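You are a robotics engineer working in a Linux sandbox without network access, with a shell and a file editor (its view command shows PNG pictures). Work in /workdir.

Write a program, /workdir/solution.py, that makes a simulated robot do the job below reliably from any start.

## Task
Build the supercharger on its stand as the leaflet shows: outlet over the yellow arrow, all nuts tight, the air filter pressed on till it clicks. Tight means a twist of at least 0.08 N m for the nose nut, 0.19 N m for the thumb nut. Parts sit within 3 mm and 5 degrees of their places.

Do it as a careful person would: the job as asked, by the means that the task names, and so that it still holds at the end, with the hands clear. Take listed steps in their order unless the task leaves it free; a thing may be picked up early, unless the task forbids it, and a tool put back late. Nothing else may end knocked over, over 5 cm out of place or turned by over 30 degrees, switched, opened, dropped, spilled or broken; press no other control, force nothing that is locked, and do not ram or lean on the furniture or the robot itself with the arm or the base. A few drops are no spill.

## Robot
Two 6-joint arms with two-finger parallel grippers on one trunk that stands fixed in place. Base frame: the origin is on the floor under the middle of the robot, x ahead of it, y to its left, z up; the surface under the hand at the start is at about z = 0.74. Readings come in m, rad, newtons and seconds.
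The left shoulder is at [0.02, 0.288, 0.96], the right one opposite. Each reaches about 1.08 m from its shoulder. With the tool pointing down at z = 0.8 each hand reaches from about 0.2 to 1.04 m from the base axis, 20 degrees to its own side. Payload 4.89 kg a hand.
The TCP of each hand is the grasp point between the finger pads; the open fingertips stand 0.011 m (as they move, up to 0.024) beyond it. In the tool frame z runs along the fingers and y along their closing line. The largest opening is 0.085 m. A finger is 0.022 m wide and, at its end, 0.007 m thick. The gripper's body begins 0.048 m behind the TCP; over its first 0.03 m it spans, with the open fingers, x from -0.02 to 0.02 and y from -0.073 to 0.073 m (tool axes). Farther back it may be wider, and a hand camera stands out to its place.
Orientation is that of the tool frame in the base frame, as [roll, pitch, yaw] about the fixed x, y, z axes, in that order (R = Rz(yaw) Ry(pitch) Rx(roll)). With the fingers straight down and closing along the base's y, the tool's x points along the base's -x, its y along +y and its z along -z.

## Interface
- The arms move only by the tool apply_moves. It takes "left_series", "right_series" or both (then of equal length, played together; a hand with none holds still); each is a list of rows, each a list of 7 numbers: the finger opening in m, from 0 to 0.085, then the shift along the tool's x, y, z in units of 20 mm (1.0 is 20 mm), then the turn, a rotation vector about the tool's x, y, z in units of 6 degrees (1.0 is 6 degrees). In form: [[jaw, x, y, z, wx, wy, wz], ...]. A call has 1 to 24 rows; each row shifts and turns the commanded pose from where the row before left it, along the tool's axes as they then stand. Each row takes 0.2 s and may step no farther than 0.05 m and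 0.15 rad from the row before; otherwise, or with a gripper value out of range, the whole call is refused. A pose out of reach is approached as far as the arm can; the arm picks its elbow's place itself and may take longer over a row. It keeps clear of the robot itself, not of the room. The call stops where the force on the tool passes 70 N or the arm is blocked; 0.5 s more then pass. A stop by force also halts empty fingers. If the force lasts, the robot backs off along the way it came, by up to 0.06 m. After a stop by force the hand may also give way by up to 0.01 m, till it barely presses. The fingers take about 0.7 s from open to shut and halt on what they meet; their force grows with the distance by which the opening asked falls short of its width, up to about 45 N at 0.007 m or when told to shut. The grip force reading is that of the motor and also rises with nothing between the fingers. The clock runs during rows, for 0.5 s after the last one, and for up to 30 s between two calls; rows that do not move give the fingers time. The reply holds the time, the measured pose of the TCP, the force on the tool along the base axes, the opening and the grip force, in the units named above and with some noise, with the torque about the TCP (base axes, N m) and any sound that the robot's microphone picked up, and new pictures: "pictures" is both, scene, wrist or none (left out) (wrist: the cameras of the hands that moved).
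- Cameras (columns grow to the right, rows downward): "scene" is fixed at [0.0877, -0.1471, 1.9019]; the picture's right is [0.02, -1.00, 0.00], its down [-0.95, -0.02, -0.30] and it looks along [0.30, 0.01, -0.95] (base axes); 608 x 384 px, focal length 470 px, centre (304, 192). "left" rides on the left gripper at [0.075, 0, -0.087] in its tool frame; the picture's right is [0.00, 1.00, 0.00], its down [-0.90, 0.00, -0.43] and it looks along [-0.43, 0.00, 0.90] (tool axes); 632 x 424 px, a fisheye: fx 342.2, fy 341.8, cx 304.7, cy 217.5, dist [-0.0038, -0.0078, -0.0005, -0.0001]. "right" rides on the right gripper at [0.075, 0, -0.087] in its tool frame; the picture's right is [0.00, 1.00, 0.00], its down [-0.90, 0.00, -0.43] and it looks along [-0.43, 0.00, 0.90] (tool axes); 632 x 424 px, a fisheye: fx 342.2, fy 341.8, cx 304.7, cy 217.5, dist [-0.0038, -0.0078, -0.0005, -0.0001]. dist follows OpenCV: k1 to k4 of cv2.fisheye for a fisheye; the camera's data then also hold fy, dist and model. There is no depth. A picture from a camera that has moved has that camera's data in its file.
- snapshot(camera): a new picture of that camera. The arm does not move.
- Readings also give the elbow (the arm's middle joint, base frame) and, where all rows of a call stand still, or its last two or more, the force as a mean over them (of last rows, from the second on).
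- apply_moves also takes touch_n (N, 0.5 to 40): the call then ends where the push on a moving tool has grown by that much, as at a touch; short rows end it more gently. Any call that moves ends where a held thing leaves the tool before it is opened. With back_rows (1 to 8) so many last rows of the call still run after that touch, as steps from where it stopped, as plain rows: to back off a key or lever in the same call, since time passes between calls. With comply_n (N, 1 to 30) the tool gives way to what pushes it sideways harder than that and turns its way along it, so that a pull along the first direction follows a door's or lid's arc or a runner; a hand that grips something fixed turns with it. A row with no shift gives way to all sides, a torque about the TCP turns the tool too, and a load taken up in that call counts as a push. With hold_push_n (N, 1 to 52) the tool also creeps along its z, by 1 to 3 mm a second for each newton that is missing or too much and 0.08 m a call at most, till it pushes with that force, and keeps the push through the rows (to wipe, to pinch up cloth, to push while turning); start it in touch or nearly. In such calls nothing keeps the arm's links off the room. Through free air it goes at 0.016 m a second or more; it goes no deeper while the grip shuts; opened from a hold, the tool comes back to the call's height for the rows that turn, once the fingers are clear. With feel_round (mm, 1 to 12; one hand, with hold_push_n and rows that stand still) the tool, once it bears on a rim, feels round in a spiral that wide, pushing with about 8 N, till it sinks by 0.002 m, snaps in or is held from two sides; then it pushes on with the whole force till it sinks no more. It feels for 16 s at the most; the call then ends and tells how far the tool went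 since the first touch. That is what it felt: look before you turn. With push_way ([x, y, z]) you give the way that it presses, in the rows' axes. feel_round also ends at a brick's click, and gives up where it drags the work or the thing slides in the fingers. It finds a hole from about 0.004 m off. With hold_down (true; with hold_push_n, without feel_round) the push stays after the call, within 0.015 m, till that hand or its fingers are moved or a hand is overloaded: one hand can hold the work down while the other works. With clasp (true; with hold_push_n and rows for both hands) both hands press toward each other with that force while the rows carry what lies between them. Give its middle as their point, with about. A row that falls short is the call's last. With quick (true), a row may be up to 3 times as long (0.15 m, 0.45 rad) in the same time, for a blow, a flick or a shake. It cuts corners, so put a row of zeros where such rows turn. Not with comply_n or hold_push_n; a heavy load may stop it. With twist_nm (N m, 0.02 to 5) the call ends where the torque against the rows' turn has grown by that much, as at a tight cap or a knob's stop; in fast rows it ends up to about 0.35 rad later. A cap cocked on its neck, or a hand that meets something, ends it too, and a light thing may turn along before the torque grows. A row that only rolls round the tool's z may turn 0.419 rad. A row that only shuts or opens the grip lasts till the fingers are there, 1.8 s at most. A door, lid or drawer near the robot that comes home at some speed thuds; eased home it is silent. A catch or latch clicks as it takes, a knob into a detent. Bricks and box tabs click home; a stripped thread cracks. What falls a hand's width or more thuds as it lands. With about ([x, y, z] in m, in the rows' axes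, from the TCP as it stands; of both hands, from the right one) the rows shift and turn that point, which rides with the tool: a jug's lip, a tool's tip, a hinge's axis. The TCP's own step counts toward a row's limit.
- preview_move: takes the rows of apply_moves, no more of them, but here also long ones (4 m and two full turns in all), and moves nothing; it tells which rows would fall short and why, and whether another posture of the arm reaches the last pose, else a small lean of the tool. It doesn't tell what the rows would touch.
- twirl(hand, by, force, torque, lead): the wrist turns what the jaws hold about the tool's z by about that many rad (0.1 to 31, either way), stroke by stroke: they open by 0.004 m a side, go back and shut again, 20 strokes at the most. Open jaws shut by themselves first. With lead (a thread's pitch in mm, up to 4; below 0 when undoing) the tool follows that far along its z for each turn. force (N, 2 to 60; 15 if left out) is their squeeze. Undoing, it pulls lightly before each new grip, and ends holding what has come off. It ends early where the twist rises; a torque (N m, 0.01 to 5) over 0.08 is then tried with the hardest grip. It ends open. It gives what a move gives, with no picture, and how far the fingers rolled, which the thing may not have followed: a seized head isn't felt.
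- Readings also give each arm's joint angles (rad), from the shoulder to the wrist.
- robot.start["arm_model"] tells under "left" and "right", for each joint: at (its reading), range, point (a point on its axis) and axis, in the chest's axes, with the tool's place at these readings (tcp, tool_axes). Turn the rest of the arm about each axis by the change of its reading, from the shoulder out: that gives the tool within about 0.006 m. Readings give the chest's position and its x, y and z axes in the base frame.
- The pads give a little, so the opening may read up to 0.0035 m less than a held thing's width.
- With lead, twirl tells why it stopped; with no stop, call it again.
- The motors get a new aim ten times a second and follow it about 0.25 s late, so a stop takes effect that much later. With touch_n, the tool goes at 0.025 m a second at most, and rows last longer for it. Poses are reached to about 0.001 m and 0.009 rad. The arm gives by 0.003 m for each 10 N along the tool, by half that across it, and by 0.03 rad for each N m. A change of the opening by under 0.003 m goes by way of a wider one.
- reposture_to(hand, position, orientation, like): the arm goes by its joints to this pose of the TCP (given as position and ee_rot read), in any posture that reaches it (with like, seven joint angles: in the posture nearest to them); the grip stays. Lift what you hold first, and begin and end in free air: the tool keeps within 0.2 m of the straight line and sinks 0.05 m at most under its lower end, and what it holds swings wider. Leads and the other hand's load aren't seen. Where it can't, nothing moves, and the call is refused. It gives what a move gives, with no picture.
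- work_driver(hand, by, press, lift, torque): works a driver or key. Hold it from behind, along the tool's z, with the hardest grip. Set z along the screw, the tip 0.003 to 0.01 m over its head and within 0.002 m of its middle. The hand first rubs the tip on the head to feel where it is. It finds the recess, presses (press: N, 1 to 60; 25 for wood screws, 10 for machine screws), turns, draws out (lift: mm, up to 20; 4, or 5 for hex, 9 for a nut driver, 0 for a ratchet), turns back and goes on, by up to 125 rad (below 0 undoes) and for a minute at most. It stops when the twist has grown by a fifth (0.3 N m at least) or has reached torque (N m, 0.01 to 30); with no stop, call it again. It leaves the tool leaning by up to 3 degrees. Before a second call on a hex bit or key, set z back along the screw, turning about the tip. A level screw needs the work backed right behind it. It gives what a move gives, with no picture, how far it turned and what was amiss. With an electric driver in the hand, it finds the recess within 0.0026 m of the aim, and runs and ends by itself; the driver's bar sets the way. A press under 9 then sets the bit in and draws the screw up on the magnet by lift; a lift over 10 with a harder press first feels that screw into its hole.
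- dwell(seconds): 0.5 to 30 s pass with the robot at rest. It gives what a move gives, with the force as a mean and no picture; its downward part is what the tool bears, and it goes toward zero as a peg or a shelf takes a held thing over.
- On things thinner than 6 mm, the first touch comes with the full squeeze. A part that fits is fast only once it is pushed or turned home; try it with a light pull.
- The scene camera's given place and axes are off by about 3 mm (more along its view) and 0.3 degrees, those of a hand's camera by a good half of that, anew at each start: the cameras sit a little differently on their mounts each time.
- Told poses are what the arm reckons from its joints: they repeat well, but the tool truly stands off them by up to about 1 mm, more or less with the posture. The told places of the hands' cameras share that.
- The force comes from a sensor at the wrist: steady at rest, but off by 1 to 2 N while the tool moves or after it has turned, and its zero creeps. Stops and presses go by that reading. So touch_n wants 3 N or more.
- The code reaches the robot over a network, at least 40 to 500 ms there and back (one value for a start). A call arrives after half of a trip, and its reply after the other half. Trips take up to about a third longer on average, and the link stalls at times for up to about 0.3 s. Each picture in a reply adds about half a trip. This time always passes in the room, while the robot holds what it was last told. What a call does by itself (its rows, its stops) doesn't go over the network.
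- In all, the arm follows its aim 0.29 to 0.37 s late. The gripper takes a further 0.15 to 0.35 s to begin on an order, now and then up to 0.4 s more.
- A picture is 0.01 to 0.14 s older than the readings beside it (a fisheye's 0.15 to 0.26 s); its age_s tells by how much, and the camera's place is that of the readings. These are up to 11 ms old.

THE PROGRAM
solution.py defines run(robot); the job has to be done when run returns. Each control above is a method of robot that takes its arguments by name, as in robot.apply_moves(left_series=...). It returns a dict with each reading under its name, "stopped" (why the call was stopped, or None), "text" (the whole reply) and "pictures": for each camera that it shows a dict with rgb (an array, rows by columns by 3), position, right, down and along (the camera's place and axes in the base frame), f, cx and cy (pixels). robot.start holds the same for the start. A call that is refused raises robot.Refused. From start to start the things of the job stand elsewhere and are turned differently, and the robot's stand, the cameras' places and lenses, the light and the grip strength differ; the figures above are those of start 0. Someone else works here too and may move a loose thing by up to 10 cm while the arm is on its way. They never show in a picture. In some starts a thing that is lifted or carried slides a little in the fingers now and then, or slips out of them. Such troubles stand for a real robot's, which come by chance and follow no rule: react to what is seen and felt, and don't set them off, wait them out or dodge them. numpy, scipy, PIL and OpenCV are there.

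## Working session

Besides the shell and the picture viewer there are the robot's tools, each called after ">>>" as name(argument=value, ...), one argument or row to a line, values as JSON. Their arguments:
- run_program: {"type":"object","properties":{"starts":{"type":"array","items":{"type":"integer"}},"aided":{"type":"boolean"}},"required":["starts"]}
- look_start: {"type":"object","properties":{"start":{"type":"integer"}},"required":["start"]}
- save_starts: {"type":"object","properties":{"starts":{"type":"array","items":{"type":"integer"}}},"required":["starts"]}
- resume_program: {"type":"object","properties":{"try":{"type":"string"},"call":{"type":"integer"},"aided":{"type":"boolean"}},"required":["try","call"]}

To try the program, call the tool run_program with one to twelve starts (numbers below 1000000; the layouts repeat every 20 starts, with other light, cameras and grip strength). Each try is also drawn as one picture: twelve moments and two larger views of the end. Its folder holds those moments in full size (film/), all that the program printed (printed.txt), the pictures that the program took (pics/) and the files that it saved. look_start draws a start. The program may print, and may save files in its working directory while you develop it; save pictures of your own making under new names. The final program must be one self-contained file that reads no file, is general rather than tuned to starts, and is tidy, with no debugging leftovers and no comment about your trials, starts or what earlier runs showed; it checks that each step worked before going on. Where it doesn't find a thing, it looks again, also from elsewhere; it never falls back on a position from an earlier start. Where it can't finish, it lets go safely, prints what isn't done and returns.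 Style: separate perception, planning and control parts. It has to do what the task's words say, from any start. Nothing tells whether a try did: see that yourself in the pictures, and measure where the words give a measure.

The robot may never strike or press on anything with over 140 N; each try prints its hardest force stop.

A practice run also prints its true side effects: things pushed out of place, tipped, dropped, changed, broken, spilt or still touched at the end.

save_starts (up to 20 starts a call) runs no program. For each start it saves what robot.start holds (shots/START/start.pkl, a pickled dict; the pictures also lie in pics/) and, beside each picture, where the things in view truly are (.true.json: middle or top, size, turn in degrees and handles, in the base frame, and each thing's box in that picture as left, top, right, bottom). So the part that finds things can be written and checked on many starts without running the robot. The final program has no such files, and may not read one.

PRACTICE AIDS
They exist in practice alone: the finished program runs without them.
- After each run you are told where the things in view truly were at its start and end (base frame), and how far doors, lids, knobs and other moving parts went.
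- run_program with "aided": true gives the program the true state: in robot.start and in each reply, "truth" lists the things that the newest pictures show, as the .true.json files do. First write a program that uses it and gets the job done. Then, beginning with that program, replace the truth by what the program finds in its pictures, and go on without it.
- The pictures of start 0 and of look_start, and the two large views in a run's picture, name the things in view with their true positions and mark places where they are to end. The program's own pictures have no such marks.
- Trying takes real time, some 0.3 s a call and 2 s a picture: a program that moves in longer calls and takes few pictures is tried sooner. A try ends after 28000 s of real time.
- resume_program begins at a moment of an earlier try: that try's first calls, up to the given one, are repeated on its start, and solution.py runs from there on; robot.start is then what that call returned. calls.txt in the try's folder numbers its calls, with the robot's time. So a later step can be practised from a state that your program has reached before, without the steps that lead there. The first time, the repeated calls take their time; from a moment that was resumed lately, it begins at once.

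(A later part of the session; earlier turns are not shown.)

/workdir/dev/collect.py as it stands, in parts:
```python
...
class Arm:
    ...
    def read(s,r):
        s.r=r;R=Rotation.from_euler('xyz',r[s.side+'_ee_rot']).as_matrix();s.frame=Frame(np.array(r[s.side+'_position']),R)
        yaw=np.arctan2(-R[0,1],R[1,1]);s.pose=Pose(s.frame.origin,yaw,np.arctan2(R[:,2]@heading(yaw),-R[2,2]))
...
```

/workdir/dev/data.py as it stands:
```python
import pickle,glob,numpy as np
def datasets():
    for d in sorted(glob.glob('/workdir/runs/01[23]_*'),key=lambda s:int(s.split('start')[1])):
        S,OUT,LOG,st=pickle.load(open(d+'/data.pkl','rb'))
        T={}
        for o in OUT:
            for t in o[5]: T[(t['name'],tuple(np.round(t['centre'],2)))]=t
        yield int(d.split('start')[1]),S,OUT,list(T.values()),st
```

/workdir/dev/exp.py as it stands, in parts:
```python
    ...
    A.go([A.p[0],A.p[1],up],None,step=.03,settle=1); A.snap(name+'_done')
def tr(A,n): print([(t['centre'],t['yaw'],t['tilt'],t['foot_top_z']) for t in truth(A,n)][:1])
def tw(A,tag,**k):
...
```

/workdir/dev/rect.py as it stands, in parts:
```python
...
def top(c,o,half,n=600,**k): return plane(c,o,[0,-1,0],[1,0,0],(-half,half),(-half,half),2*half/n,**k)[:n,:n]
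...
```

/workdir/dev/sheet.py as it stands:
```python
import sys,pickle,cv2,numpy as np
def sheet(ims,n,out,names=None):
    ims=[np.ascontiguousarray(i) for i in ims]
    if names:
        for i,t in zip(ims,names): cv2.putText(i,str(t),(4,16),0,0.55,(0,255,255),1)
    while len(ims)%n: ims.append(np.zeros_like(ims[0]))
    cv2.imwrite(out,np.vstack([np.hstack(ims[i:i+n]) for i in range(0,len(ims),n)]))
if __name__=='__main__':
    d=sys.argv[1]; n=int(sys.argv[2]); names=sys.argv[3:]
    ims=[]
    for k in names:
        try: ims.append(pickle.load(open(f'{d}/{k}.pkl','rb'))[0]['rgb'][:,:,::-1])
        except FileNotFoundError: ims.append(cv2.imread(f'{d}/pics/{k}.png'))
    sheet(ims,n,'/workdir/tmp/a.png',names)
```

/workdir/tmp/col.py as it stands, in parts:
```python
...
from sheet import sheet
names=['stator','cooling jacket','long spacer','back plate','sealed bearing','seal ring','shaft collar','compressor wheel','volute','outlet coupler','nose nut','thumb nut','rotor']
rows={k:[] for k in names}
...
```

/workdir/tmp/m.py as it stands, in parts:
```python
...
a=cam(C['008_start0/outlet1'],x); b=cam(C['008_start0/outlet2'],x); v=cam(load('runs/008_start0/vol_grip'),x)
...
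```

View /workdir/tmp/a.png

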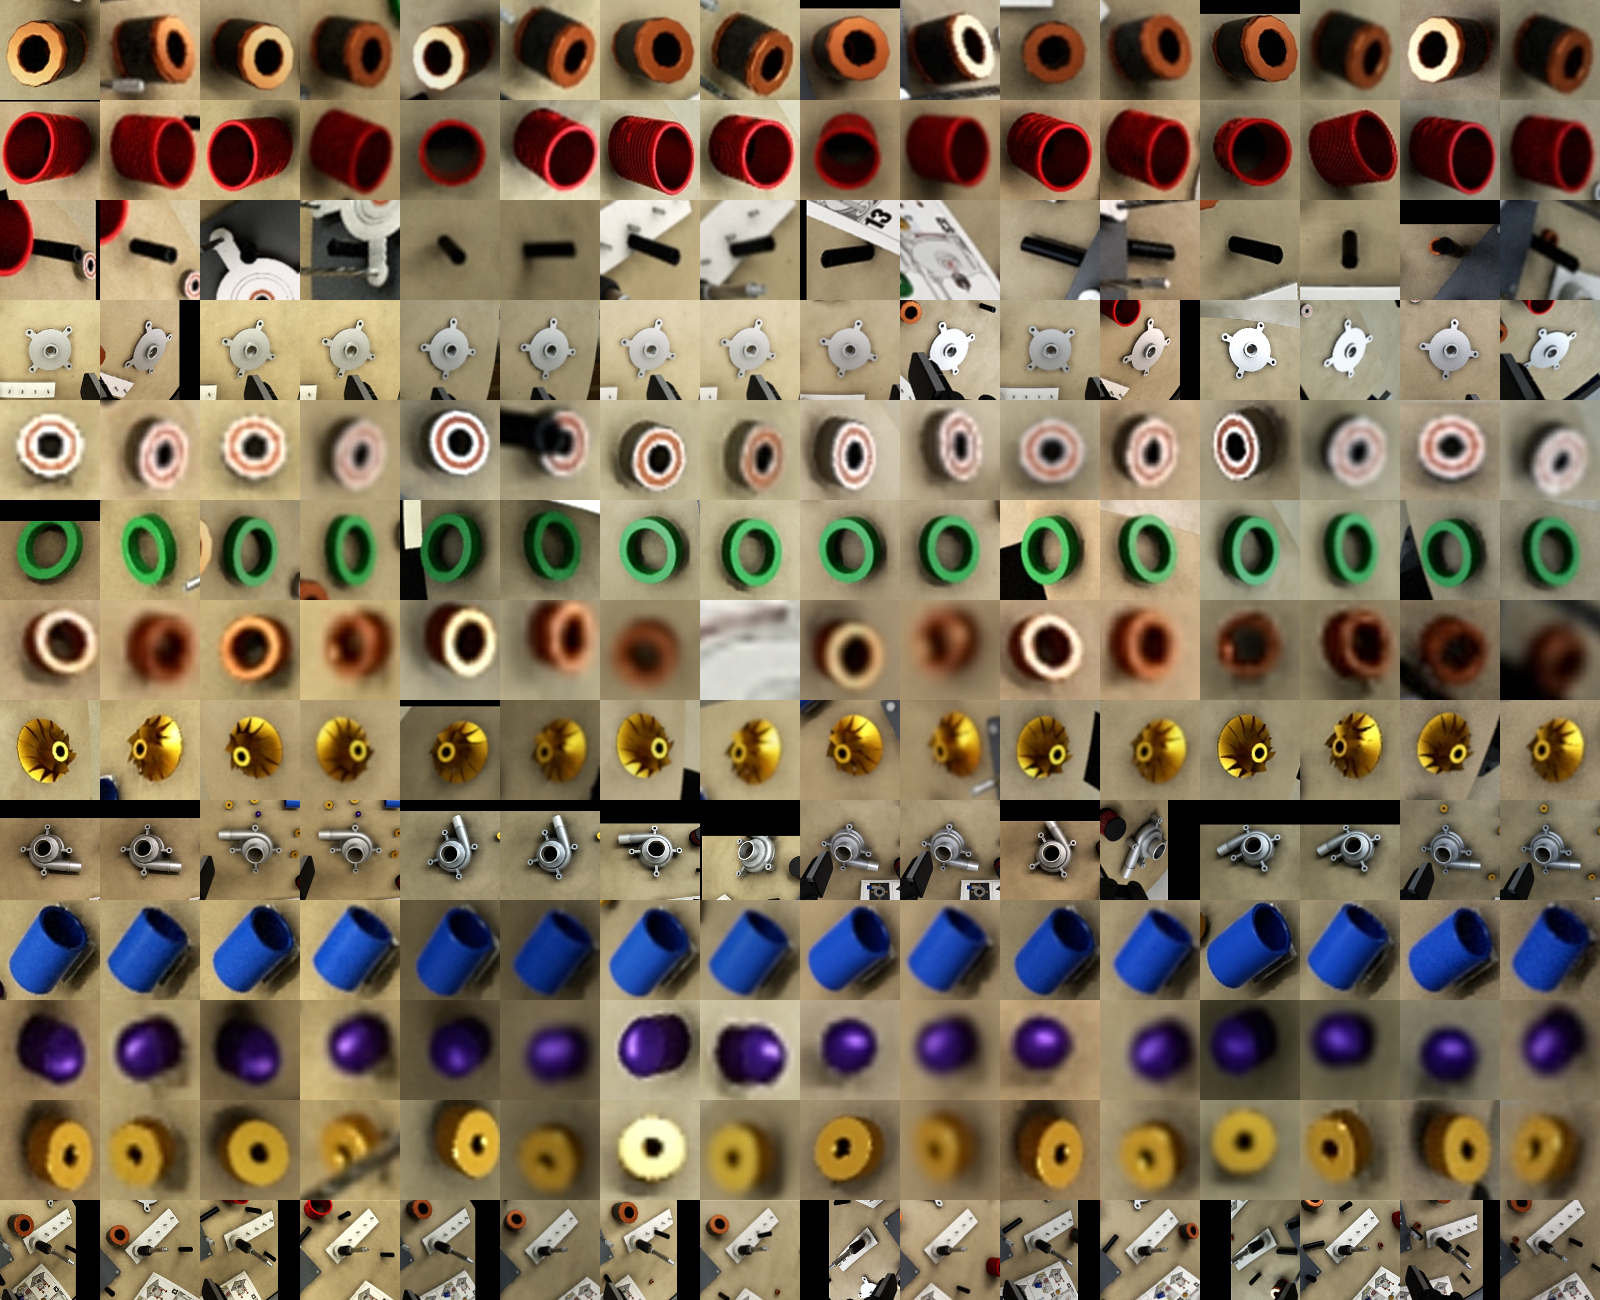

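```bash
cd /workdir; cat tmp/m.py | head -30; cat > tmp/v.py <<'E'
import sys; sys.path.insert(0,'dev')
from data import *; from rect import *
n,S,OUT,T,st=[d for d in datasets() if d[0]==9][0]
c=OUT[3][2]; c2=OUT[11][2]
R=np.array([t for t in T if t['name']=='rotor'][0]['centre']); R[2]=.748
sv=OUT[7][2]
sheet([top(c,S+[0,0,.01],100,n=640),top(c2,S+[0,0,.026],100,n=640),top(OUT[6][2],R+[0,.06,0],100,n=640)],3,'tmp/a.png')
E
python3 tmp/v.py
```

```text
import sys; sys.path.insert(0,'/workdir/dev')
from rect import *
from scipy.optimize import least_squares
C={k:load('runs/'+k) for k in ['008_start0/outlet1','008_start0/outlet2','006_start0/wheel_over','007_start0/nose_tw1','008_start0/vol_over','008_start0/th2','004_start0/seal0','004_start0/wheel0']}
def blob(c,uv,rad=9):
    x,y=np.round(uv).astype(int)
    if x<rad or y<rad or x>631-rad or y>423-rad: return None
    s=c['rgb'][y-rad:y+rad+1,x-rad:x+rad+1].astype(float).mean(2)
    m=(s>(np.median(s)+np.percentile(s,99.5))/2).astype(np.uint8)
    n,l,st,ce=cv2.connectedComponentsWithStats(m)
    if n<2: return None
    d=[np.hypot(*(e-rad)) if 15<a[4]<160 and abs(a[2]-a[3])<4 else 99 for e,a in zip(ce[1:],st[1:])]
    if min(d)>6: return None
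    return ce[1+np.argmin(d)]+[x-rad,y-rad]
b=.0862;M=np.array([[-b,-b,0],[-b,b,0],[b,-b,0],[b,b,0]])+[.54,-.1,.7534]
obs=[(k,i,blob(c,project(c,M[i]))) for k,c in C.items() for i in range(4)]; obs=[o for o in obs if o[2] is not None]
def cam(c,x):
    A=np.array([c['right'],c['down'],c['along']]); B=Rot.from_rotvec(x[3:6]).as_matrix()@A
    return dict(c,position=c['position']+x[:3]@A,right=B[0],down=B[1],along=B[2])
def res(x): return np.r_[np.concatenate([project(cam(C[k],x),M[i]+[x[6],x[7],0])-o for k,i,o in obs]),x[:3]/.003,x[3:6]/.006]
r=least_squares(res,np.zeros(8),loss='cauchy',f_scale=.5); print(r.x.round(4)); print(res(r.x)[:-6].reshape(-1,2).round(1).T)
x=r.x; pickle.dump(x[:6],open('tmp/calR.pkl','wb')); o=np.array([.54+x[6],-.1+x[7],.829])
a=cam(C['008_start0/outlet1'],x); b=cam(C['008_start0/outlet2'],x); v=cam(load('runs/008_start0/vol_grip'),x)
ims=[plane(a,o+[0,-.110,0],[1,0,0],[0,0,1],(-75,-15),(-5,55),.1,grid=5)[:600,:600],top(b,o+[-.04,-.07,.024],60),top(v,[.616,-.4815,.777],90)]
sheet(ims,3,'tmp/a.png')
```

View /workdir/tmp/a.png

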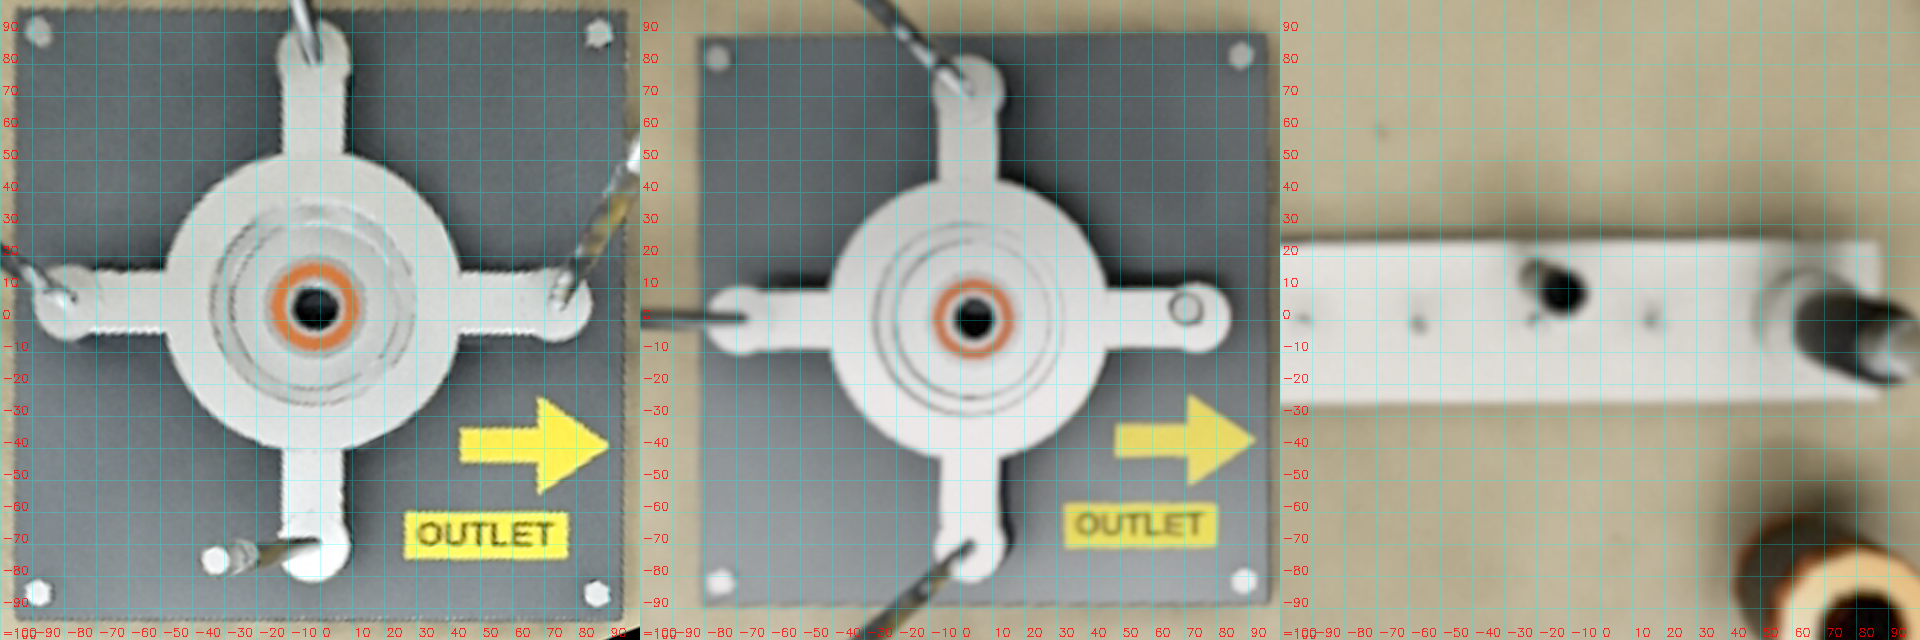

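```bash
cd /workdir; cat > src/00_head.py <<'E'
"""Builds the supercharger on its stand, in the order of the leaflet.

Sections: geometry, the kit, perception, planning, control, the job.
Lengths are in metres and angles in radians unless a name says otherwise.
"""
from dataclasses import dataclass, field, replace
from functools import cached_property, lru_cache

import cv2
import numpy as np
from scipy.optimize import least_squares
from scipy.spatial import cKDTree
from scipy.spatial.transform import Rotation

# ======================================================================
# Geometry
# ======================================================================

MM = 0.001
DEG = np.pi / 180
UP = np.array([0.0, 0.0, 1.0])
FINGERS_DOWN = np.diag([-1.0, 1.0, -1.0])


def rot_z(angle):
    c, s = np.cos(angle), np.sin(angle)
    return np.array([[c, -s, 0], [s, c, 0], [0, 0, 1]])


def rot_y(angle):
    c, s = np.cos(angle), np.sin(angle)
    return np.array([[c, 0, s], [0, 1, 0], [-s, 0, c]])


def wrap(angle, period=2 * np.pi):
    return (angle + period / 2) % period - period / 2


def heading(angle):
    return np.array([np.cos(angle), np.sin(angle), 0.0])


def unit(v):
    return v / (np.linalg.norm(v, axis=-1, keepdims=True) + 1e-12)


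def gap(a, b):
    """Distance between two points as seen from above."""
    return float(np.hypot(a[0] - b[0], a[1] - b[1]))


def at_height(p, z):
    return np.array([p[0], p[1], z])


def mm(*values):
    return np.array(values, float) * MM


def grid(*ticks):
    return np.stack(np.meshgrid(*ticks, indexing="ij"), -1).reshape(-1, len(ticks))


@dataclass(frozen=True, eq=False)
class Frame:
    """Place of a thing: the middle of its foot, and its axes as columns."""
    origin: np.ndarray = field(default_factory=lambda: np.zeros(3))
    axes: np.ndarray = field(default_factory=lambda: np.eye(3))

    @property
    def yaw(self):
        return float(np.arctan2(-self.axes[0, 1], self.axes[1, 1]))

    @property
    def upright(self):
        return self.axes[2, 2] > 0.9

    @property
    def inverse(self):
        return self.relative(Frame())

    def to_world(self, points):
        return np.asarray(points) @ self.axes.T + self.origin

    def to_local(self, points):
        return (np.asarray(points) - self.origin) @ self.axes

    def carry(self, inner):
        return Frame(self.to_world(inner.origin), self.axes @ inner.axes)

    def relative(self, outer):
        return Frame(self.to_local(outer.origin), self.axes.T @ outer.axes)

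    def shifted(self, by):
        return Frame(self.origin + by, self.axes)

    def turned(self, turn, about):
        return Frame(about + turn @ (self.origin - about), turn @ self.axes)


@dataclass(frozen=True, eq=False)
class Pose:
    """A tool pose with a level closing line; tilt swings the fingertips toward the heading yaw."""
    p: np.ndarray
    yaw: float
    tilt: float = 0.0

    @classmethod
    def nearest(cls, frame):
        along = frame.axes[:, 2]
        return cls(frame.origin, frame.yaw, float(np.arctan2(along @ heading(frame.yaw), -along[2])))

    @cached_property
    def frame(self):
        return Frame(self.p, rot_z(self.yaw) @ rot_y(-self.tilt) @ FINGERS_DOWN)

    def shifted(self, by):
        return replace(self, p=self.p + by)

    def at(self, z):
        return replace(self, p=at_height(self.p, z))

    def swung(self, angle, about):
        return Pose(about + rot_z(angle) @ (self.p - about), self.yaw + angle, self.tilt)


def outside_by(excess):
    """Signed distance to a body, from how far a point exceeds it along each of its directions."""
    return np.linalg.norm(np.maximum(excess, 0), axis=-1) + np.minimum(excess.max(-1), 0)


def circle(radius, z):
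    """Points round a circle about the z axis, and their tangents."""
    angle = np.linspace(0, 2 * np.pi, int(np.clip(radius / (0.3 * MM), 20, 90)), endpoint=False)
    c, s = np.cos(angle), np.sin(angle)
    return np.c_[radius * c, radius * s, np.full_like(c, z)], np.c_[-s, c, np.zeros_like(c)]


def segment(a, b):
    """Points along a straight line, and their tangents."""
    count = int(np.clip(np.linalg.norm(b - a) / (2 * MM), 1, 30))
    share = (np.arange(count)[:, None] + 0.5) / count
    return a + share * (b - a), np.tile(unit(b - a), (count, 1))


@dataclass(frozen=True, eq=False)
class Tube:
    """A cylinder about the z axis of its frame; a crisp one shows its edges in a picture."""
    radius: float
    low: float
    high: float
    bore: float
    paint: str
    crisp: bool
    frame: Frame

    @property
    def bounds(self):
        return np.array([[-self.radius, -self.radius, self.low], [self.radius, self.radius, self.high]])

    def distance(self, q, hollow):
        rho = np.hypot(q[..., 0], q[..., 1])
        across = np.maximum(rho - self.radius, self.bore - rho if hollow and self.bore else -1)
        return outside_by(np.stack([across, np.maximum(self.low - q[..., 2], q[..., 2] - self.high)], -1))

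    def edges(self, eye):
        found = [circle(r, z) for r in (self.radius, self.bore) if r for z in (self.low, self.high)]
        span = np.hypot(eye[0], eye[1])
        if span > self.radius:
            for side in (-1, 1):
                foot = self.radius * heading(np.arctan2(eye[1], eye[0]) + side * np.arccos(self.radius / span))
                found.append(segment(foot + self.low * UP, foot + self.high * UP))
        return found


@dataclass(frozen=True, eq=False)
class Ball:
    radius: float
    paint: str
    frame: Frame
    crisp = True

    @property
    def bounds(self):
        return np.outer([-1, 1], np.full(3, self.radius))

    def distance(self, q, hollow):
        return np.linalg.norm(q, axis=-1) - self.radius

    def edges(self, eye):
        sine = self.radius / np.linalg.norm(eye)
        facing = Rotation.align_vectors([eye], [UP])[0]
        return [tuple(facing.apply(v) for v in circle(self.radius * np.sqrt(1 - sine ** 2), self.radius * sine))]


@dataclass(frozen=True, eq=False)
class Box:
    bounds: np.ndarray
    paint: str
    crisp: bool
    frame: Frame

    def distance(self, q, hollow):
        return outside_by(np.maximum(self.bounds[0] - q, q - self.bounds[1]))

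    def edges(self, eye):
        corner = grid(*self.bounds.T)
        return [segment(corner[i], corner[i | bit]) for i in range(8) for bit in (1, 2, 4) if not i & bit]


def tube(radius, low, high, paint, bore=0, crisp=True, at=(0, 0, 0), axes=np.eye(3)):
    """A Tube, from sizes in millimetres."""
    return Tube(*mm(radius, low, high, bore), paint, crisp, Frame(mm(*at), axes))


def box(x, y, z, paint, crisp=True, axes=np.eye(3)):
    """A Box, from its three ranges in millimetres."""
    return Box(np.sort(np.array([x, y, z]).T * MM, axis=0), paint, crisp, Frame(axes=axes))


class Shape:
    """A rigid thing as a union of painted solids."""

    def __init__(self, *solids):
        self.solids = solids

    def distance(self, points, hollow=True):
        return np.min([s.distance(s.frame.to_local(points), hollow) for s in self.solids], axis=0)

    @lru_cache(maxsize=None)
    def shell(self, step, offset=0.0):
        """Points a step apart on the outside, or that far off it, with their normals and paints."""
        points, normals, paints = [], [], []
        for solid in self.solids:
            low, high = solid.bounds + np.array([[-1], [1]]) * (offset + 0.45 * step)
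            q = grid(*[np.linspace(a, b, int((b - a) / step) + 2) for a, b in zip(low, high)])
            miss = solid.distance(q, False) - offset
            q, miss = q[abs(miss) < step / 2], miss[abs(miss) < step / 2]
            normal = unit(np.stack([solid.distance(q + d, False) - solid.distance(q - d, False)
                                    for d in 1e-5 * np.eye(3)], -1))
            q = q - normal * miss[:, None]
            keep = self.distance(solid.frame.to_world(q + 0.1 * MM * normal), not offset) > offset
            if not offset:
                keep &= solid.distance(q, True) < 0.1 * MM
            points.append(solid.frame.to_world(q[keep]))
            normals.append(normal[keep] @ solid.frame.axes.T)
            paints += [solid.paint] * keep.sum()
        return np.vstack(points), np.vstack(normals), np.array(paints)

    def hides(self, points, eye):
        """Which points the shape covers as seen from the eye."""
        steps = 0.4 * MM * np.arange(2, 40) ** 1.6
        rays = points[:, None] + unit(eye - points)[:, None] * steps[:, None]
        return (self.distance(rays) < -0.12 * MM).any(axis=1)

    def edges(self, eye):
        """The edge points that show from the eye, and their tangents."""
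        points, tangents = [], []
        for solid in self.solids:
            others = [other for other in self.solids if other is not solid and other.paint == solid.paint]
            for p, t in solid.edges(solid.frame.to_local(eye)) if solid.crisp else []:
                p = solid.frame.to_world(p)
                free = Shape(*others).distance(p) > 0.1 * MM if others else np.ones(len(p), bool)
                points.append(p[free])
                tangents.append(t[free] @ solid.frame.axes.T)
        points, tangents = np.vstack(points), np.vstack(tangents)
        shown = ~self.hides(points, eye)
        return points[shown], tangents[shown]

E
cat > src/10_kit.py <<'E'

# ======================================================================
# The kit and the hand (sizes in millimetres)
# ======================================================================

QUARTERS = np.arange(4) * 90 * DEG
STUDS = [72 * heading(angle) for angle in QUARTERS]
STUD_TOP = 144 * MM
SHAFT_TOP = 146 * MM
LYING = rot_y(90 * DEG)

STAND = Shape(
    box((-95, 95), (-95, 95), (0, 10), "slate"),
    box((-46, -36), (-78, -42), (9, 10.3), "gold", crisp=False),
    box((-76, -62), (-75, -25), (9, 10.3), "gold", crisp=False),
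    *[tube(4.3, 10, 13.4, "grey", at=corner) for corner in grid([-86, 86], [-86, 86], [0])],
    tube(45, 10, 26, "grey", bore=29.5),
    tube(29.4, 10, 20, "grey", crisp=False),
    tube(13, 20, 21.3, "copper", bore=8.7),
    *[box((40, 72), (-9, 9), (10, 26), "grey", axes=rot_z(angle)) for angle in QUARTERS],
    *[tube(10.5, 10, 26, "grey", at=stud) for stud in STUDS],
    *[tube(3, 26, 144, "steel", at=stud) for stud in STUDS])
RACK = Shape(
    box((-25, 25), (-25, 185), (0, 8), "grey"),
    tube(16, 8, 22, "grey"),
    *[tube(2.5, 8, 28, "steel", at=(0, 48 + 36 * peg, 0), crisp=False) for peg in range(4)])
LEAFLET = Shape(box((0, 300), (-210, 210), (-2, 0), "grey", axes=rot_y(-57 * DEG)))


@dataclass(frozen=True, eq=False)
class Kind:
    """A sort of part: what it looks like and how it is held."""
    name: str
    shape: Shape
    height: float
    radius: float
    width: float           # between the pads
    hold: float            # height of the fingertips over its foot
    count: int = 1
    symmetry: int = 0      # how often it repeats in a turn; 0 if it is round
    reversible: bool = False


def kind(name, solids, height, radius, width, hold, **traits):
    return Kind(name, Shape(*solids), *mm(height, radius, width, hold), **traits)


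ROTOR = kind("rotor", [
    tube(12, 14, 66, "black"), tube(7, 66, 78, "steel"), tube(5, 0, 132, "steel"), tube(3, 132, 144, "steel")],
    height=144, radius=12, width=10, hold=105)
STATOR = kind("stator", [
    tube(23, 0, 5, "copper", bore=13), tube(24, 5, 45, "black", bore=13), tube(23, 45, 50, "copper", bore=13)],
    height=50, radius=24, width=48, hold=38, reversible=True)
JACKET = kind("cooling jacket", [tube(29, 0, 58, "red", bore=24.5)],
              height=58, radius=29, width=58, hold=48, reversible=True)
SPACER = kind("spacer", [tube(7, 0, 55, "black", bore=3.5)],
              height=55, radius=7, width=13.5, hold=41, count=4, reversible=True)
PLATE = kind("back plate", [
    tube(56, 0, 8, "grey", bore=13.2), tube(20, 8, 18, "grey", bore=13.2),
    *[box((50, 66), (-7, 7), (0, 8), "grey", axes=rot_z(angle), crisp=False) for angle in QUARTERS],
    *[tube(9, 0, 8, "grey", bore=4.5, at=stud) for stud in STUDS]],
    height=18, radius=81, width=40, hold=9.5, symmetry=4)
BEARING = kind("bearing", [
    tube(13, 0, 12, "steel", bore=5.3), tube(13, 11, 12.1, "grey", bore=11.2, crisp=False),
    tube(11.2, 11, 12.2, "rose", bore=7.3)],
    height=12, radius=13, width=26, hold=6, reversible=True)
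SEAL = kind("seal ring", [tube(29, 0, 16, "green", bore=20)],
            height=16, radius=29, width=58, hold=4, reversible=True)
COLLAR = kind("shaft collar", [tube(8.5, 0, 10, "copper", bore=5.3)],
              height=10, radius=8.5, width=16.5, hold=3, reversible=True)
WHEEL = kind("compressor wheel", [
    tube(30, 0, 2.5, "gold"), tube(22, 2.5, 8, "gold", crisp=False), tube(15, 8, 20, "gold", crisp=False),
    tube(9, 20, 26, "gold", bore=5.3)],
    height=26, radius=30, width=58.5, hold=1.3)
NOSE_NUT = kind("nose nut", [tube(9, 0, 13, "purple"), Ball(8 * MM, "purple", Frame(mm(0, 0, 12)))],
                height=20, radius=9, width=17.2, hold=3)
VOLUTE = kind("volute", [
    tube(58, 0, 30, "grey", crisp=False), tube(38, 30, 44, "grey", bore=22.5, crisp=False),
    tube(25.5, 44, 70, "grey", bore=22.5),
    *[tube(9, 0, 37, "grey", bore=4.5, at=stud) for stud in STUDS],
    tube(16, 0, 110, "grey", at=(0, -46.5, 20), axes=LYING)],
    height=70, radius=81, width=52, hold=47, symmetry=1)
THUMB_NUT = kind("thumb nut", [tube(12.5, 0, 17, "gold", bore=3.5)],
                 height=17, radius=12.5, width=24.8, hold=4, count=4)
COUPLER = kind("outlet coupler", [tube(20.5, 0, 46, "blue", bore=16.5)],
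               height=46, radius=20.5, width=40.7, hold=10, reversible=True)
FILTER = kind("air filter", [
    tube(30, 0, 6, "black"), tube(28, 6, 46, "red", crisp=False), tube(26.5, 46, 51, "black")],
    height=51, radius=30, width=53, hold=32)
KINDS = [ROTOR, STATOR, JACKET, SPACER, PLATE, BEARING, SEAL, COLLAR, WHEEL, NOSE_NUT, VOLUTE, THUMB_NUT,
         COUPLER, FILTER]

WIDEST = 0.085
PALM = 0.048
PAD_HALF_WIDTH = 0.011
CAMERA = mm(75, 0, -87)


def fingertip(opening):
    """How far the fingertips stand beyond the TCP."""
    return np.sqrt(0.05715 ** 2 - (opening / 2 - 0.0049) ** 2) - 0.0325


@lru_cache(maxsize=None)
def hand_shape(opening_mm):
    """Fingers, linkage, body, wrist and camera in the tool's frame."""
    half, tip = opening_mm / 2, fingertip(opening_mm * MM) / MM
    solids = [box((-20, 20), (-66, 66), (-95, -48), "black"), tube(45, -300, -78, "black"),
              box((35, 100), (-25, 25), (-130, -72), "black")]
    for side in (-1, 1):
        for depth, inner, outer, low, high in ((11, 0, 7.5, -38, 0), (14, 0, 20, -45, -34), (20, 0, 32, -66, -41)):
            solids.append(box((-depth, depth), (side * (half + inner), side * (half + outer)),
                              (tip + low, tip + high), "black"))
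    return Shape(*solids)

E
cat > src/20_see.py <<'E'

# ======================================================================
# Perception
# ======================================================================

def ramp(x, zero, one):
    return np.clip((x - zero) / (one - zero), 0, 1)


def paint_maps(rgb):
    """How well each pixel fits each paint, judged against the colour of the bench top."""
    log = np.log(cv2.GaussianBlur(rgb.astype(np.float32), (0, 0), 0.7) + 8)
    redness, yellowness, light = log[..., 0] - log[..., 1], log[..., 1] - log[..., 2], log.max(-1)
    bench = (redness > 0.02) & (redness < 0.35) & (yellowness > 0.12) & (yellowness < 0.6) & (light > np.log(70))
    if not bench.any():
        bench[:] = True
    r, y, v = (channel - np.median(channel[bench]) for channel in (redness, yellowness, light))
    glare = 0.6 * ramp(rgb[..., 0], 225, 250) * ramp(y, -0.25, -0.12)
    neutral = ramp(y, -0.07, -0.15) * ramp(y, -0.6, -0.45) * ramp(abs(r + 0.1), 0.25, 0.15)
    return {
        "black": ramp(v, -1.05, -1.5) * ramp(r, 0.45, 0.25),
        "slate": neutral * ramp(v, 0.15, -0.1) * ramp(v, -1.6, -1.3),
        "grey": neutral * ramp(v, -1.1, -0.6),
        "red": ramp(r, 0.35, 0.6) * ramp(y - 0.3 * r, -0.15, -0.3),
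        "copper": np.maximum(ramp(r, 0.12, 0.28) * ramp(y - 0.3 * r, -0.4, -0.25) * ramp(y - r, 0.35, 0.1), glare),
        "rose": ramp(r, 0.02, 0.1) * ramp(y - r, 0.0, -0.1) * ramp(v, -0.5, -0.2) * ramp(r, 0.8, 0.6),
        "gold": np.maximum(ramp(y, 0.15, 0.35) * ramp(y - r, 0.0, 0.2) * ramp(r, -0.3, -0.15), glare),
        "green": ramp(r, -0.25, -0.45) * ramp(y, -0.25, -0.1),
        "blue": ramp(y, -0.5, -0.7) * ramp(r, -0.2, -0.4),
        "purple": ramp(y, -0.4, -0.7) * ramp(r, -0.05, 0.1)}


class View:
    """One picture with its camera; a hand's picture also knows the hand that is in it."""

    def __init__(self, picture, tool=None, opening=None, mount=Frame()):
        self.picture, self.tool, self.opening = picture, tool, opening
        self.told = Frame(np.array(picture["position"]), np.array([picture[k] for k in ("right", "down", "along")]).T)
        self.camera = self.told.carry(mount)
        self.size = np.array(picture["rgb"].shape[1::-1])

    @property
    def eye(self):
        return self.camera.origin

    def project(self, points, camera=None):
        q = (camera or self.camera).to_local(points)
        lens = self.picture
        if lens.get("model") == "fisheye":
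            off_axis = np.hypot(q[..., 0], q[..., 1]) + 1e-12
            angle = np.arctan2(off_axis, q[..., 2])
            scale = angle * np.polyval([*lens["dist"][::-1], 1], np.minimum(angle, 1.5) ** 2) / off_axis
        else:
            scale = 1 / np.maximum(q[..., 2], 1e-6)
        return q[..., :2] * scale[..., None] * [lens["f"], lens.get("fy", lens["f"])] + [lens["cx"], lens["cy"]]

    @staticmethod
    def sample(image, pixels):
        """The image between its pixels, and zero outside it."""
        table = pixels.reshape(-1, pixels.shape[-2], 2).astype(np.float32)
        values = np.concatenate([cv2.remap(image, table[i:i + 30000], None, cv2.INTER_LINEAR)
                                 for i in range(0, len(table), 30000)])
        return values.reshape(pixels.shape[:-1] + image.shape[2:])

    @cached_property
    def paints(self):
        return {name: image.astype(np.float32) for name, image in paint_maps(self.picture["rgb"]).items()}

    @cached_property
    def tones(self):
        return cv2.GaussianBlur(np.sqrt(self.picture["rgb"].astype(np.float32) + 4), (0, 0), 0.8)

    @cached_property
    def clear(self):
        """One where the hand is not in the way."""
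        mask = np.ones(self.size[::-1], np.float32)
        if self.tool is not None:
            for solid in hand_shape(round(self.opening / MM)).solids:
                if solid.bounds[1, 0] < CAMERA[0] / 2:
                    outline = np.vstack([points for points, _ in solid.edges(CAMERA)])
                    pixels = self.project(self.tool.to_world(outline)).astype(np.int32)
                    cv2.fillConvexPoly(mask, cv2.convexHull(pixels), 0)
        return cv2.erode(mask, np.ones((7, 7)))

    def shows(self, point):
        return self.sample(self.clear, self.project(point[None]))[0] > 0.5


@lru_cache(maxsize=None)
def swatches(shape, count):
    """For each paint, points on the shape and points just beside it, each with their normals."""
    extent = max(np.ptp(solid.bounds, axis=0).max() for solid in shape.solids)
    step = max(extent / 60, 0.8 * MM)
    skin, skin_normals, paints = shape.shell(step)
    halo, halo_normals, _ = shape.shell(step, 4 * MM + extent / 40)
    choose = np.random.default_rng(0).permutation
    beside = choose(len(halo))[:2 * count]
    patches = {}
    for paint in sorted(set(paints) - {"steel"}):
        chosen = choose(np.flatnonzero(paints == paint))[:count]
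        patches[paint] = skin[chosen], skin_normals[chosen]
    return patches, (halo[beside], halo_normals[beside])


def likeness(shape, origins, axes, views, count=200):
    """For each place, how far the pictures show the shape's paints on it and not beside it (1 at best)."""
    patches, halo = swatches(shape, count)

    def mean_paint(points, normals, paints, weigh):
        points, normals = origins[:, None] + points @ axes.T, normals @ axes.T
        total, weight = np.zeros((len(paints), len(origins))), np.zeros(len(origins))
        for view in views:
            pixels = view.project(points)
            share = weigh(unit(view.eye - origins - points[0].mean(0) + origins[0]) @ normals.T)
            share = share / (share.sum(1, keepdims=True) + 1e-9) * view.sample(view.clear, pixels)
            weight += share.sum(1)
            total += [(share * view.sample(view.paints[paint], pixels)).sum(1) for paint in paints]
        return total / np.maximum(weight, 0.5)

    on = [mean_paint(*patches[paint], [paint], lambda facing: np.maximum(facing, 0))[0] for paint in patches]
    beside = mean_paint(*halo, list(patches), lambda facing: np.exp(-(facing / 0.3) ** 2))
    contrast = np.maximum(np.array(on) - beside, 0)
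    return 0.5 * (contrast.mean(0) + contrast.min(0))

E
cat > dev/core.py <<'E'
import glob,sys,pickle,time
sys.path.insert(0,'/workdir/dev')
for _f in sorted(glob.glob('/workdir/src/*.py')): exec(compile(open(_f).read(),_f,'exec'))
from sheet import sheet
from data import datasets
np.set_printoptions(precision=2,suppress=True,linewidth=200)
TN={'long spacer':'spacer','sealed bearing':'bearing'}
KN={k.name:k for k in KINDS}
def true_frame(t):
    k=KN[TN.get(t['name'],t['name'])]; c=np.array(t['centre']); yaw=t['yaw']*DEG
    if t['tilt']>45 or k is COUPLER:
        A=rot_z(yaw)@LYING; return k,Frame(c-A[:,2]*k.height/2,A)
    if k is VOLUTE: c=c-.0145*heading(yaw)
    return k,Frame(at_height(c,t['foot_top_z'][0]),rot_z(yaw))
def crop(v,P,half,n=300,shapes=(),gamma=.75):
    uv=v.project(np.array(P)); h=half*342/np.linalg.norm(P-v.eye); s=2*h/n
    M=np.array([[s,0,uv[0]-h],[0,s,uv[1]-h]])
    im=cv2.warpAffine(v.picture['rgb'][:,:,::-1].copy(),M,(n,n),flags=cv2.INTER_CUBIC|cv2.WARP_INVERSE_MAP)
    im=((im/255.)**gamma*255).astype(np.uint8)
    for sh,f in shapes:
        p,_=sh.edges(f.to_local(v.eye))
        for q in (v.project(f.to_world(p))-(uv-h))/s: cv2.circle(im,tuple((q*8).astype(int)),6,(255,255,0),-1,cv2.LINE_AA,3)
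    return im
def overlay(v,shapes):
    im=v.picture['rgb'][:,:,::-1].copy()
    for sh,f in shapes:
        p,_=sh.edges(f.to_local(v.eye))
        for q in v.project(f.to_world(p)):
            if abs(q).max()<2000: cv2.circle(im,tuple(np.round(q).astype(int)),0,(255,255,0),-1)
    return im
def dviews(OUT): return [View(o[2],Frame(o[3],o[4]),.085) for o in OUT]
E
cat > tmp/t.py <<'E'
from dev.core import *
D=list(datasets())
n,S,OUT,T,st=D[5]; V=dviews(OUT)
ims=[]
for v in (V[1],V[3],V[7]):
    im=overlay(v,[(STAND,Frame(S))]+[(k.shape,f) for k,f in map(true_frame,T)]); im[...,2]=np.where(v.clear>0,im[...,2],im[...,2]//2+100); ims.append(im)
    P=v.paints; col={'black':(90,0,90),'slate':(90,90,90),'grey':(220,220,220),'red':(0,0,255),'copper':(0,110,255),'rose':(200,150,255),'gold':(0,255,255),'green':(0,255,0),'blue':(255,60,0),'purple':(255,0,200)}
    A=np.array([P[k] for k in col]); A[1]*=1.01
    ims.append((np.array(list(col.values()))[A.argmax(0)]*A.max(0)[...,None].clip(0,1)).astype(np.uint8))
sheet([ims[i] for i in (0,2,4,1,3,5)],3,'tmp/a.png')
print([ (t['name'],t['yaw'],t['tilt'],t['size']) for t in T if 'spacer' in t['name'] or 'coupler' in t['name']])
E
time PYTHONPATH=. python3 tmp/t.py
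```

```text
Traceback (most recent call last):
  File "/workdir/tmp/t.py", line 1, in <module>
    from dev.core import *
  File "/workdir/dev/core.py", line 3, in <module>
    for _f in sorted(glob.glob('/workdir/src/*.py')): exec(compile(open(_f).read(),_f,'exec'))
                                                      ~~~~^^^^^^^^^^^^^^^^^^^^^^^^^^^^^^^^^^^^
  File "/workdir/src/00_head.py", line 9, in <module>
    import cv2
ModuleNotFoundError: No module named 'cv2'

real	0m0.195s
user	0m0.084s
sys	0m0.012s
```

View /workdir/tmp/a.png

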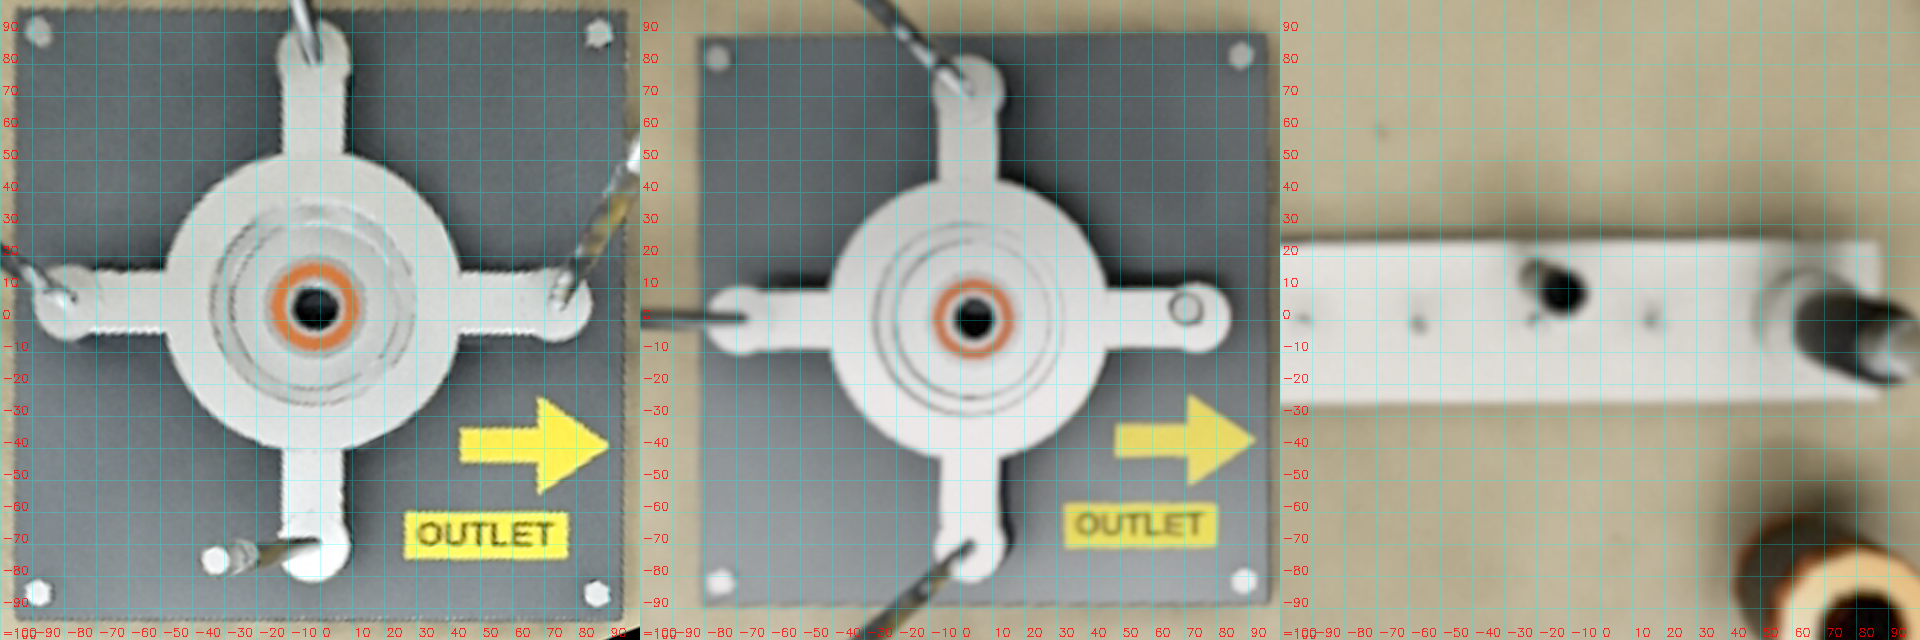

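```bash
cd /workdir; sed -i '1s/.*/exec(open("dev\/core.py").read())/' tmp/t.py; time python3 tmp/t.py
```

```text
[('long spacer', 7.0, 90, [0.014, 0.014, 0.055]), ('long spacer', -57.0, 0, [0.014, 0.014, 0.055]), ('long spacer', 92.0, 0, [0.014, 0.014, 0.055]), ('long spacer', -59.0, 0, [0.014, 0.014, 0.055]), ('outlet coupler', 90.0, 90, [0.041, 0.041, 0.046])]
real	0m2.617s
user	0m2.133s
sys	0m0.323s
```

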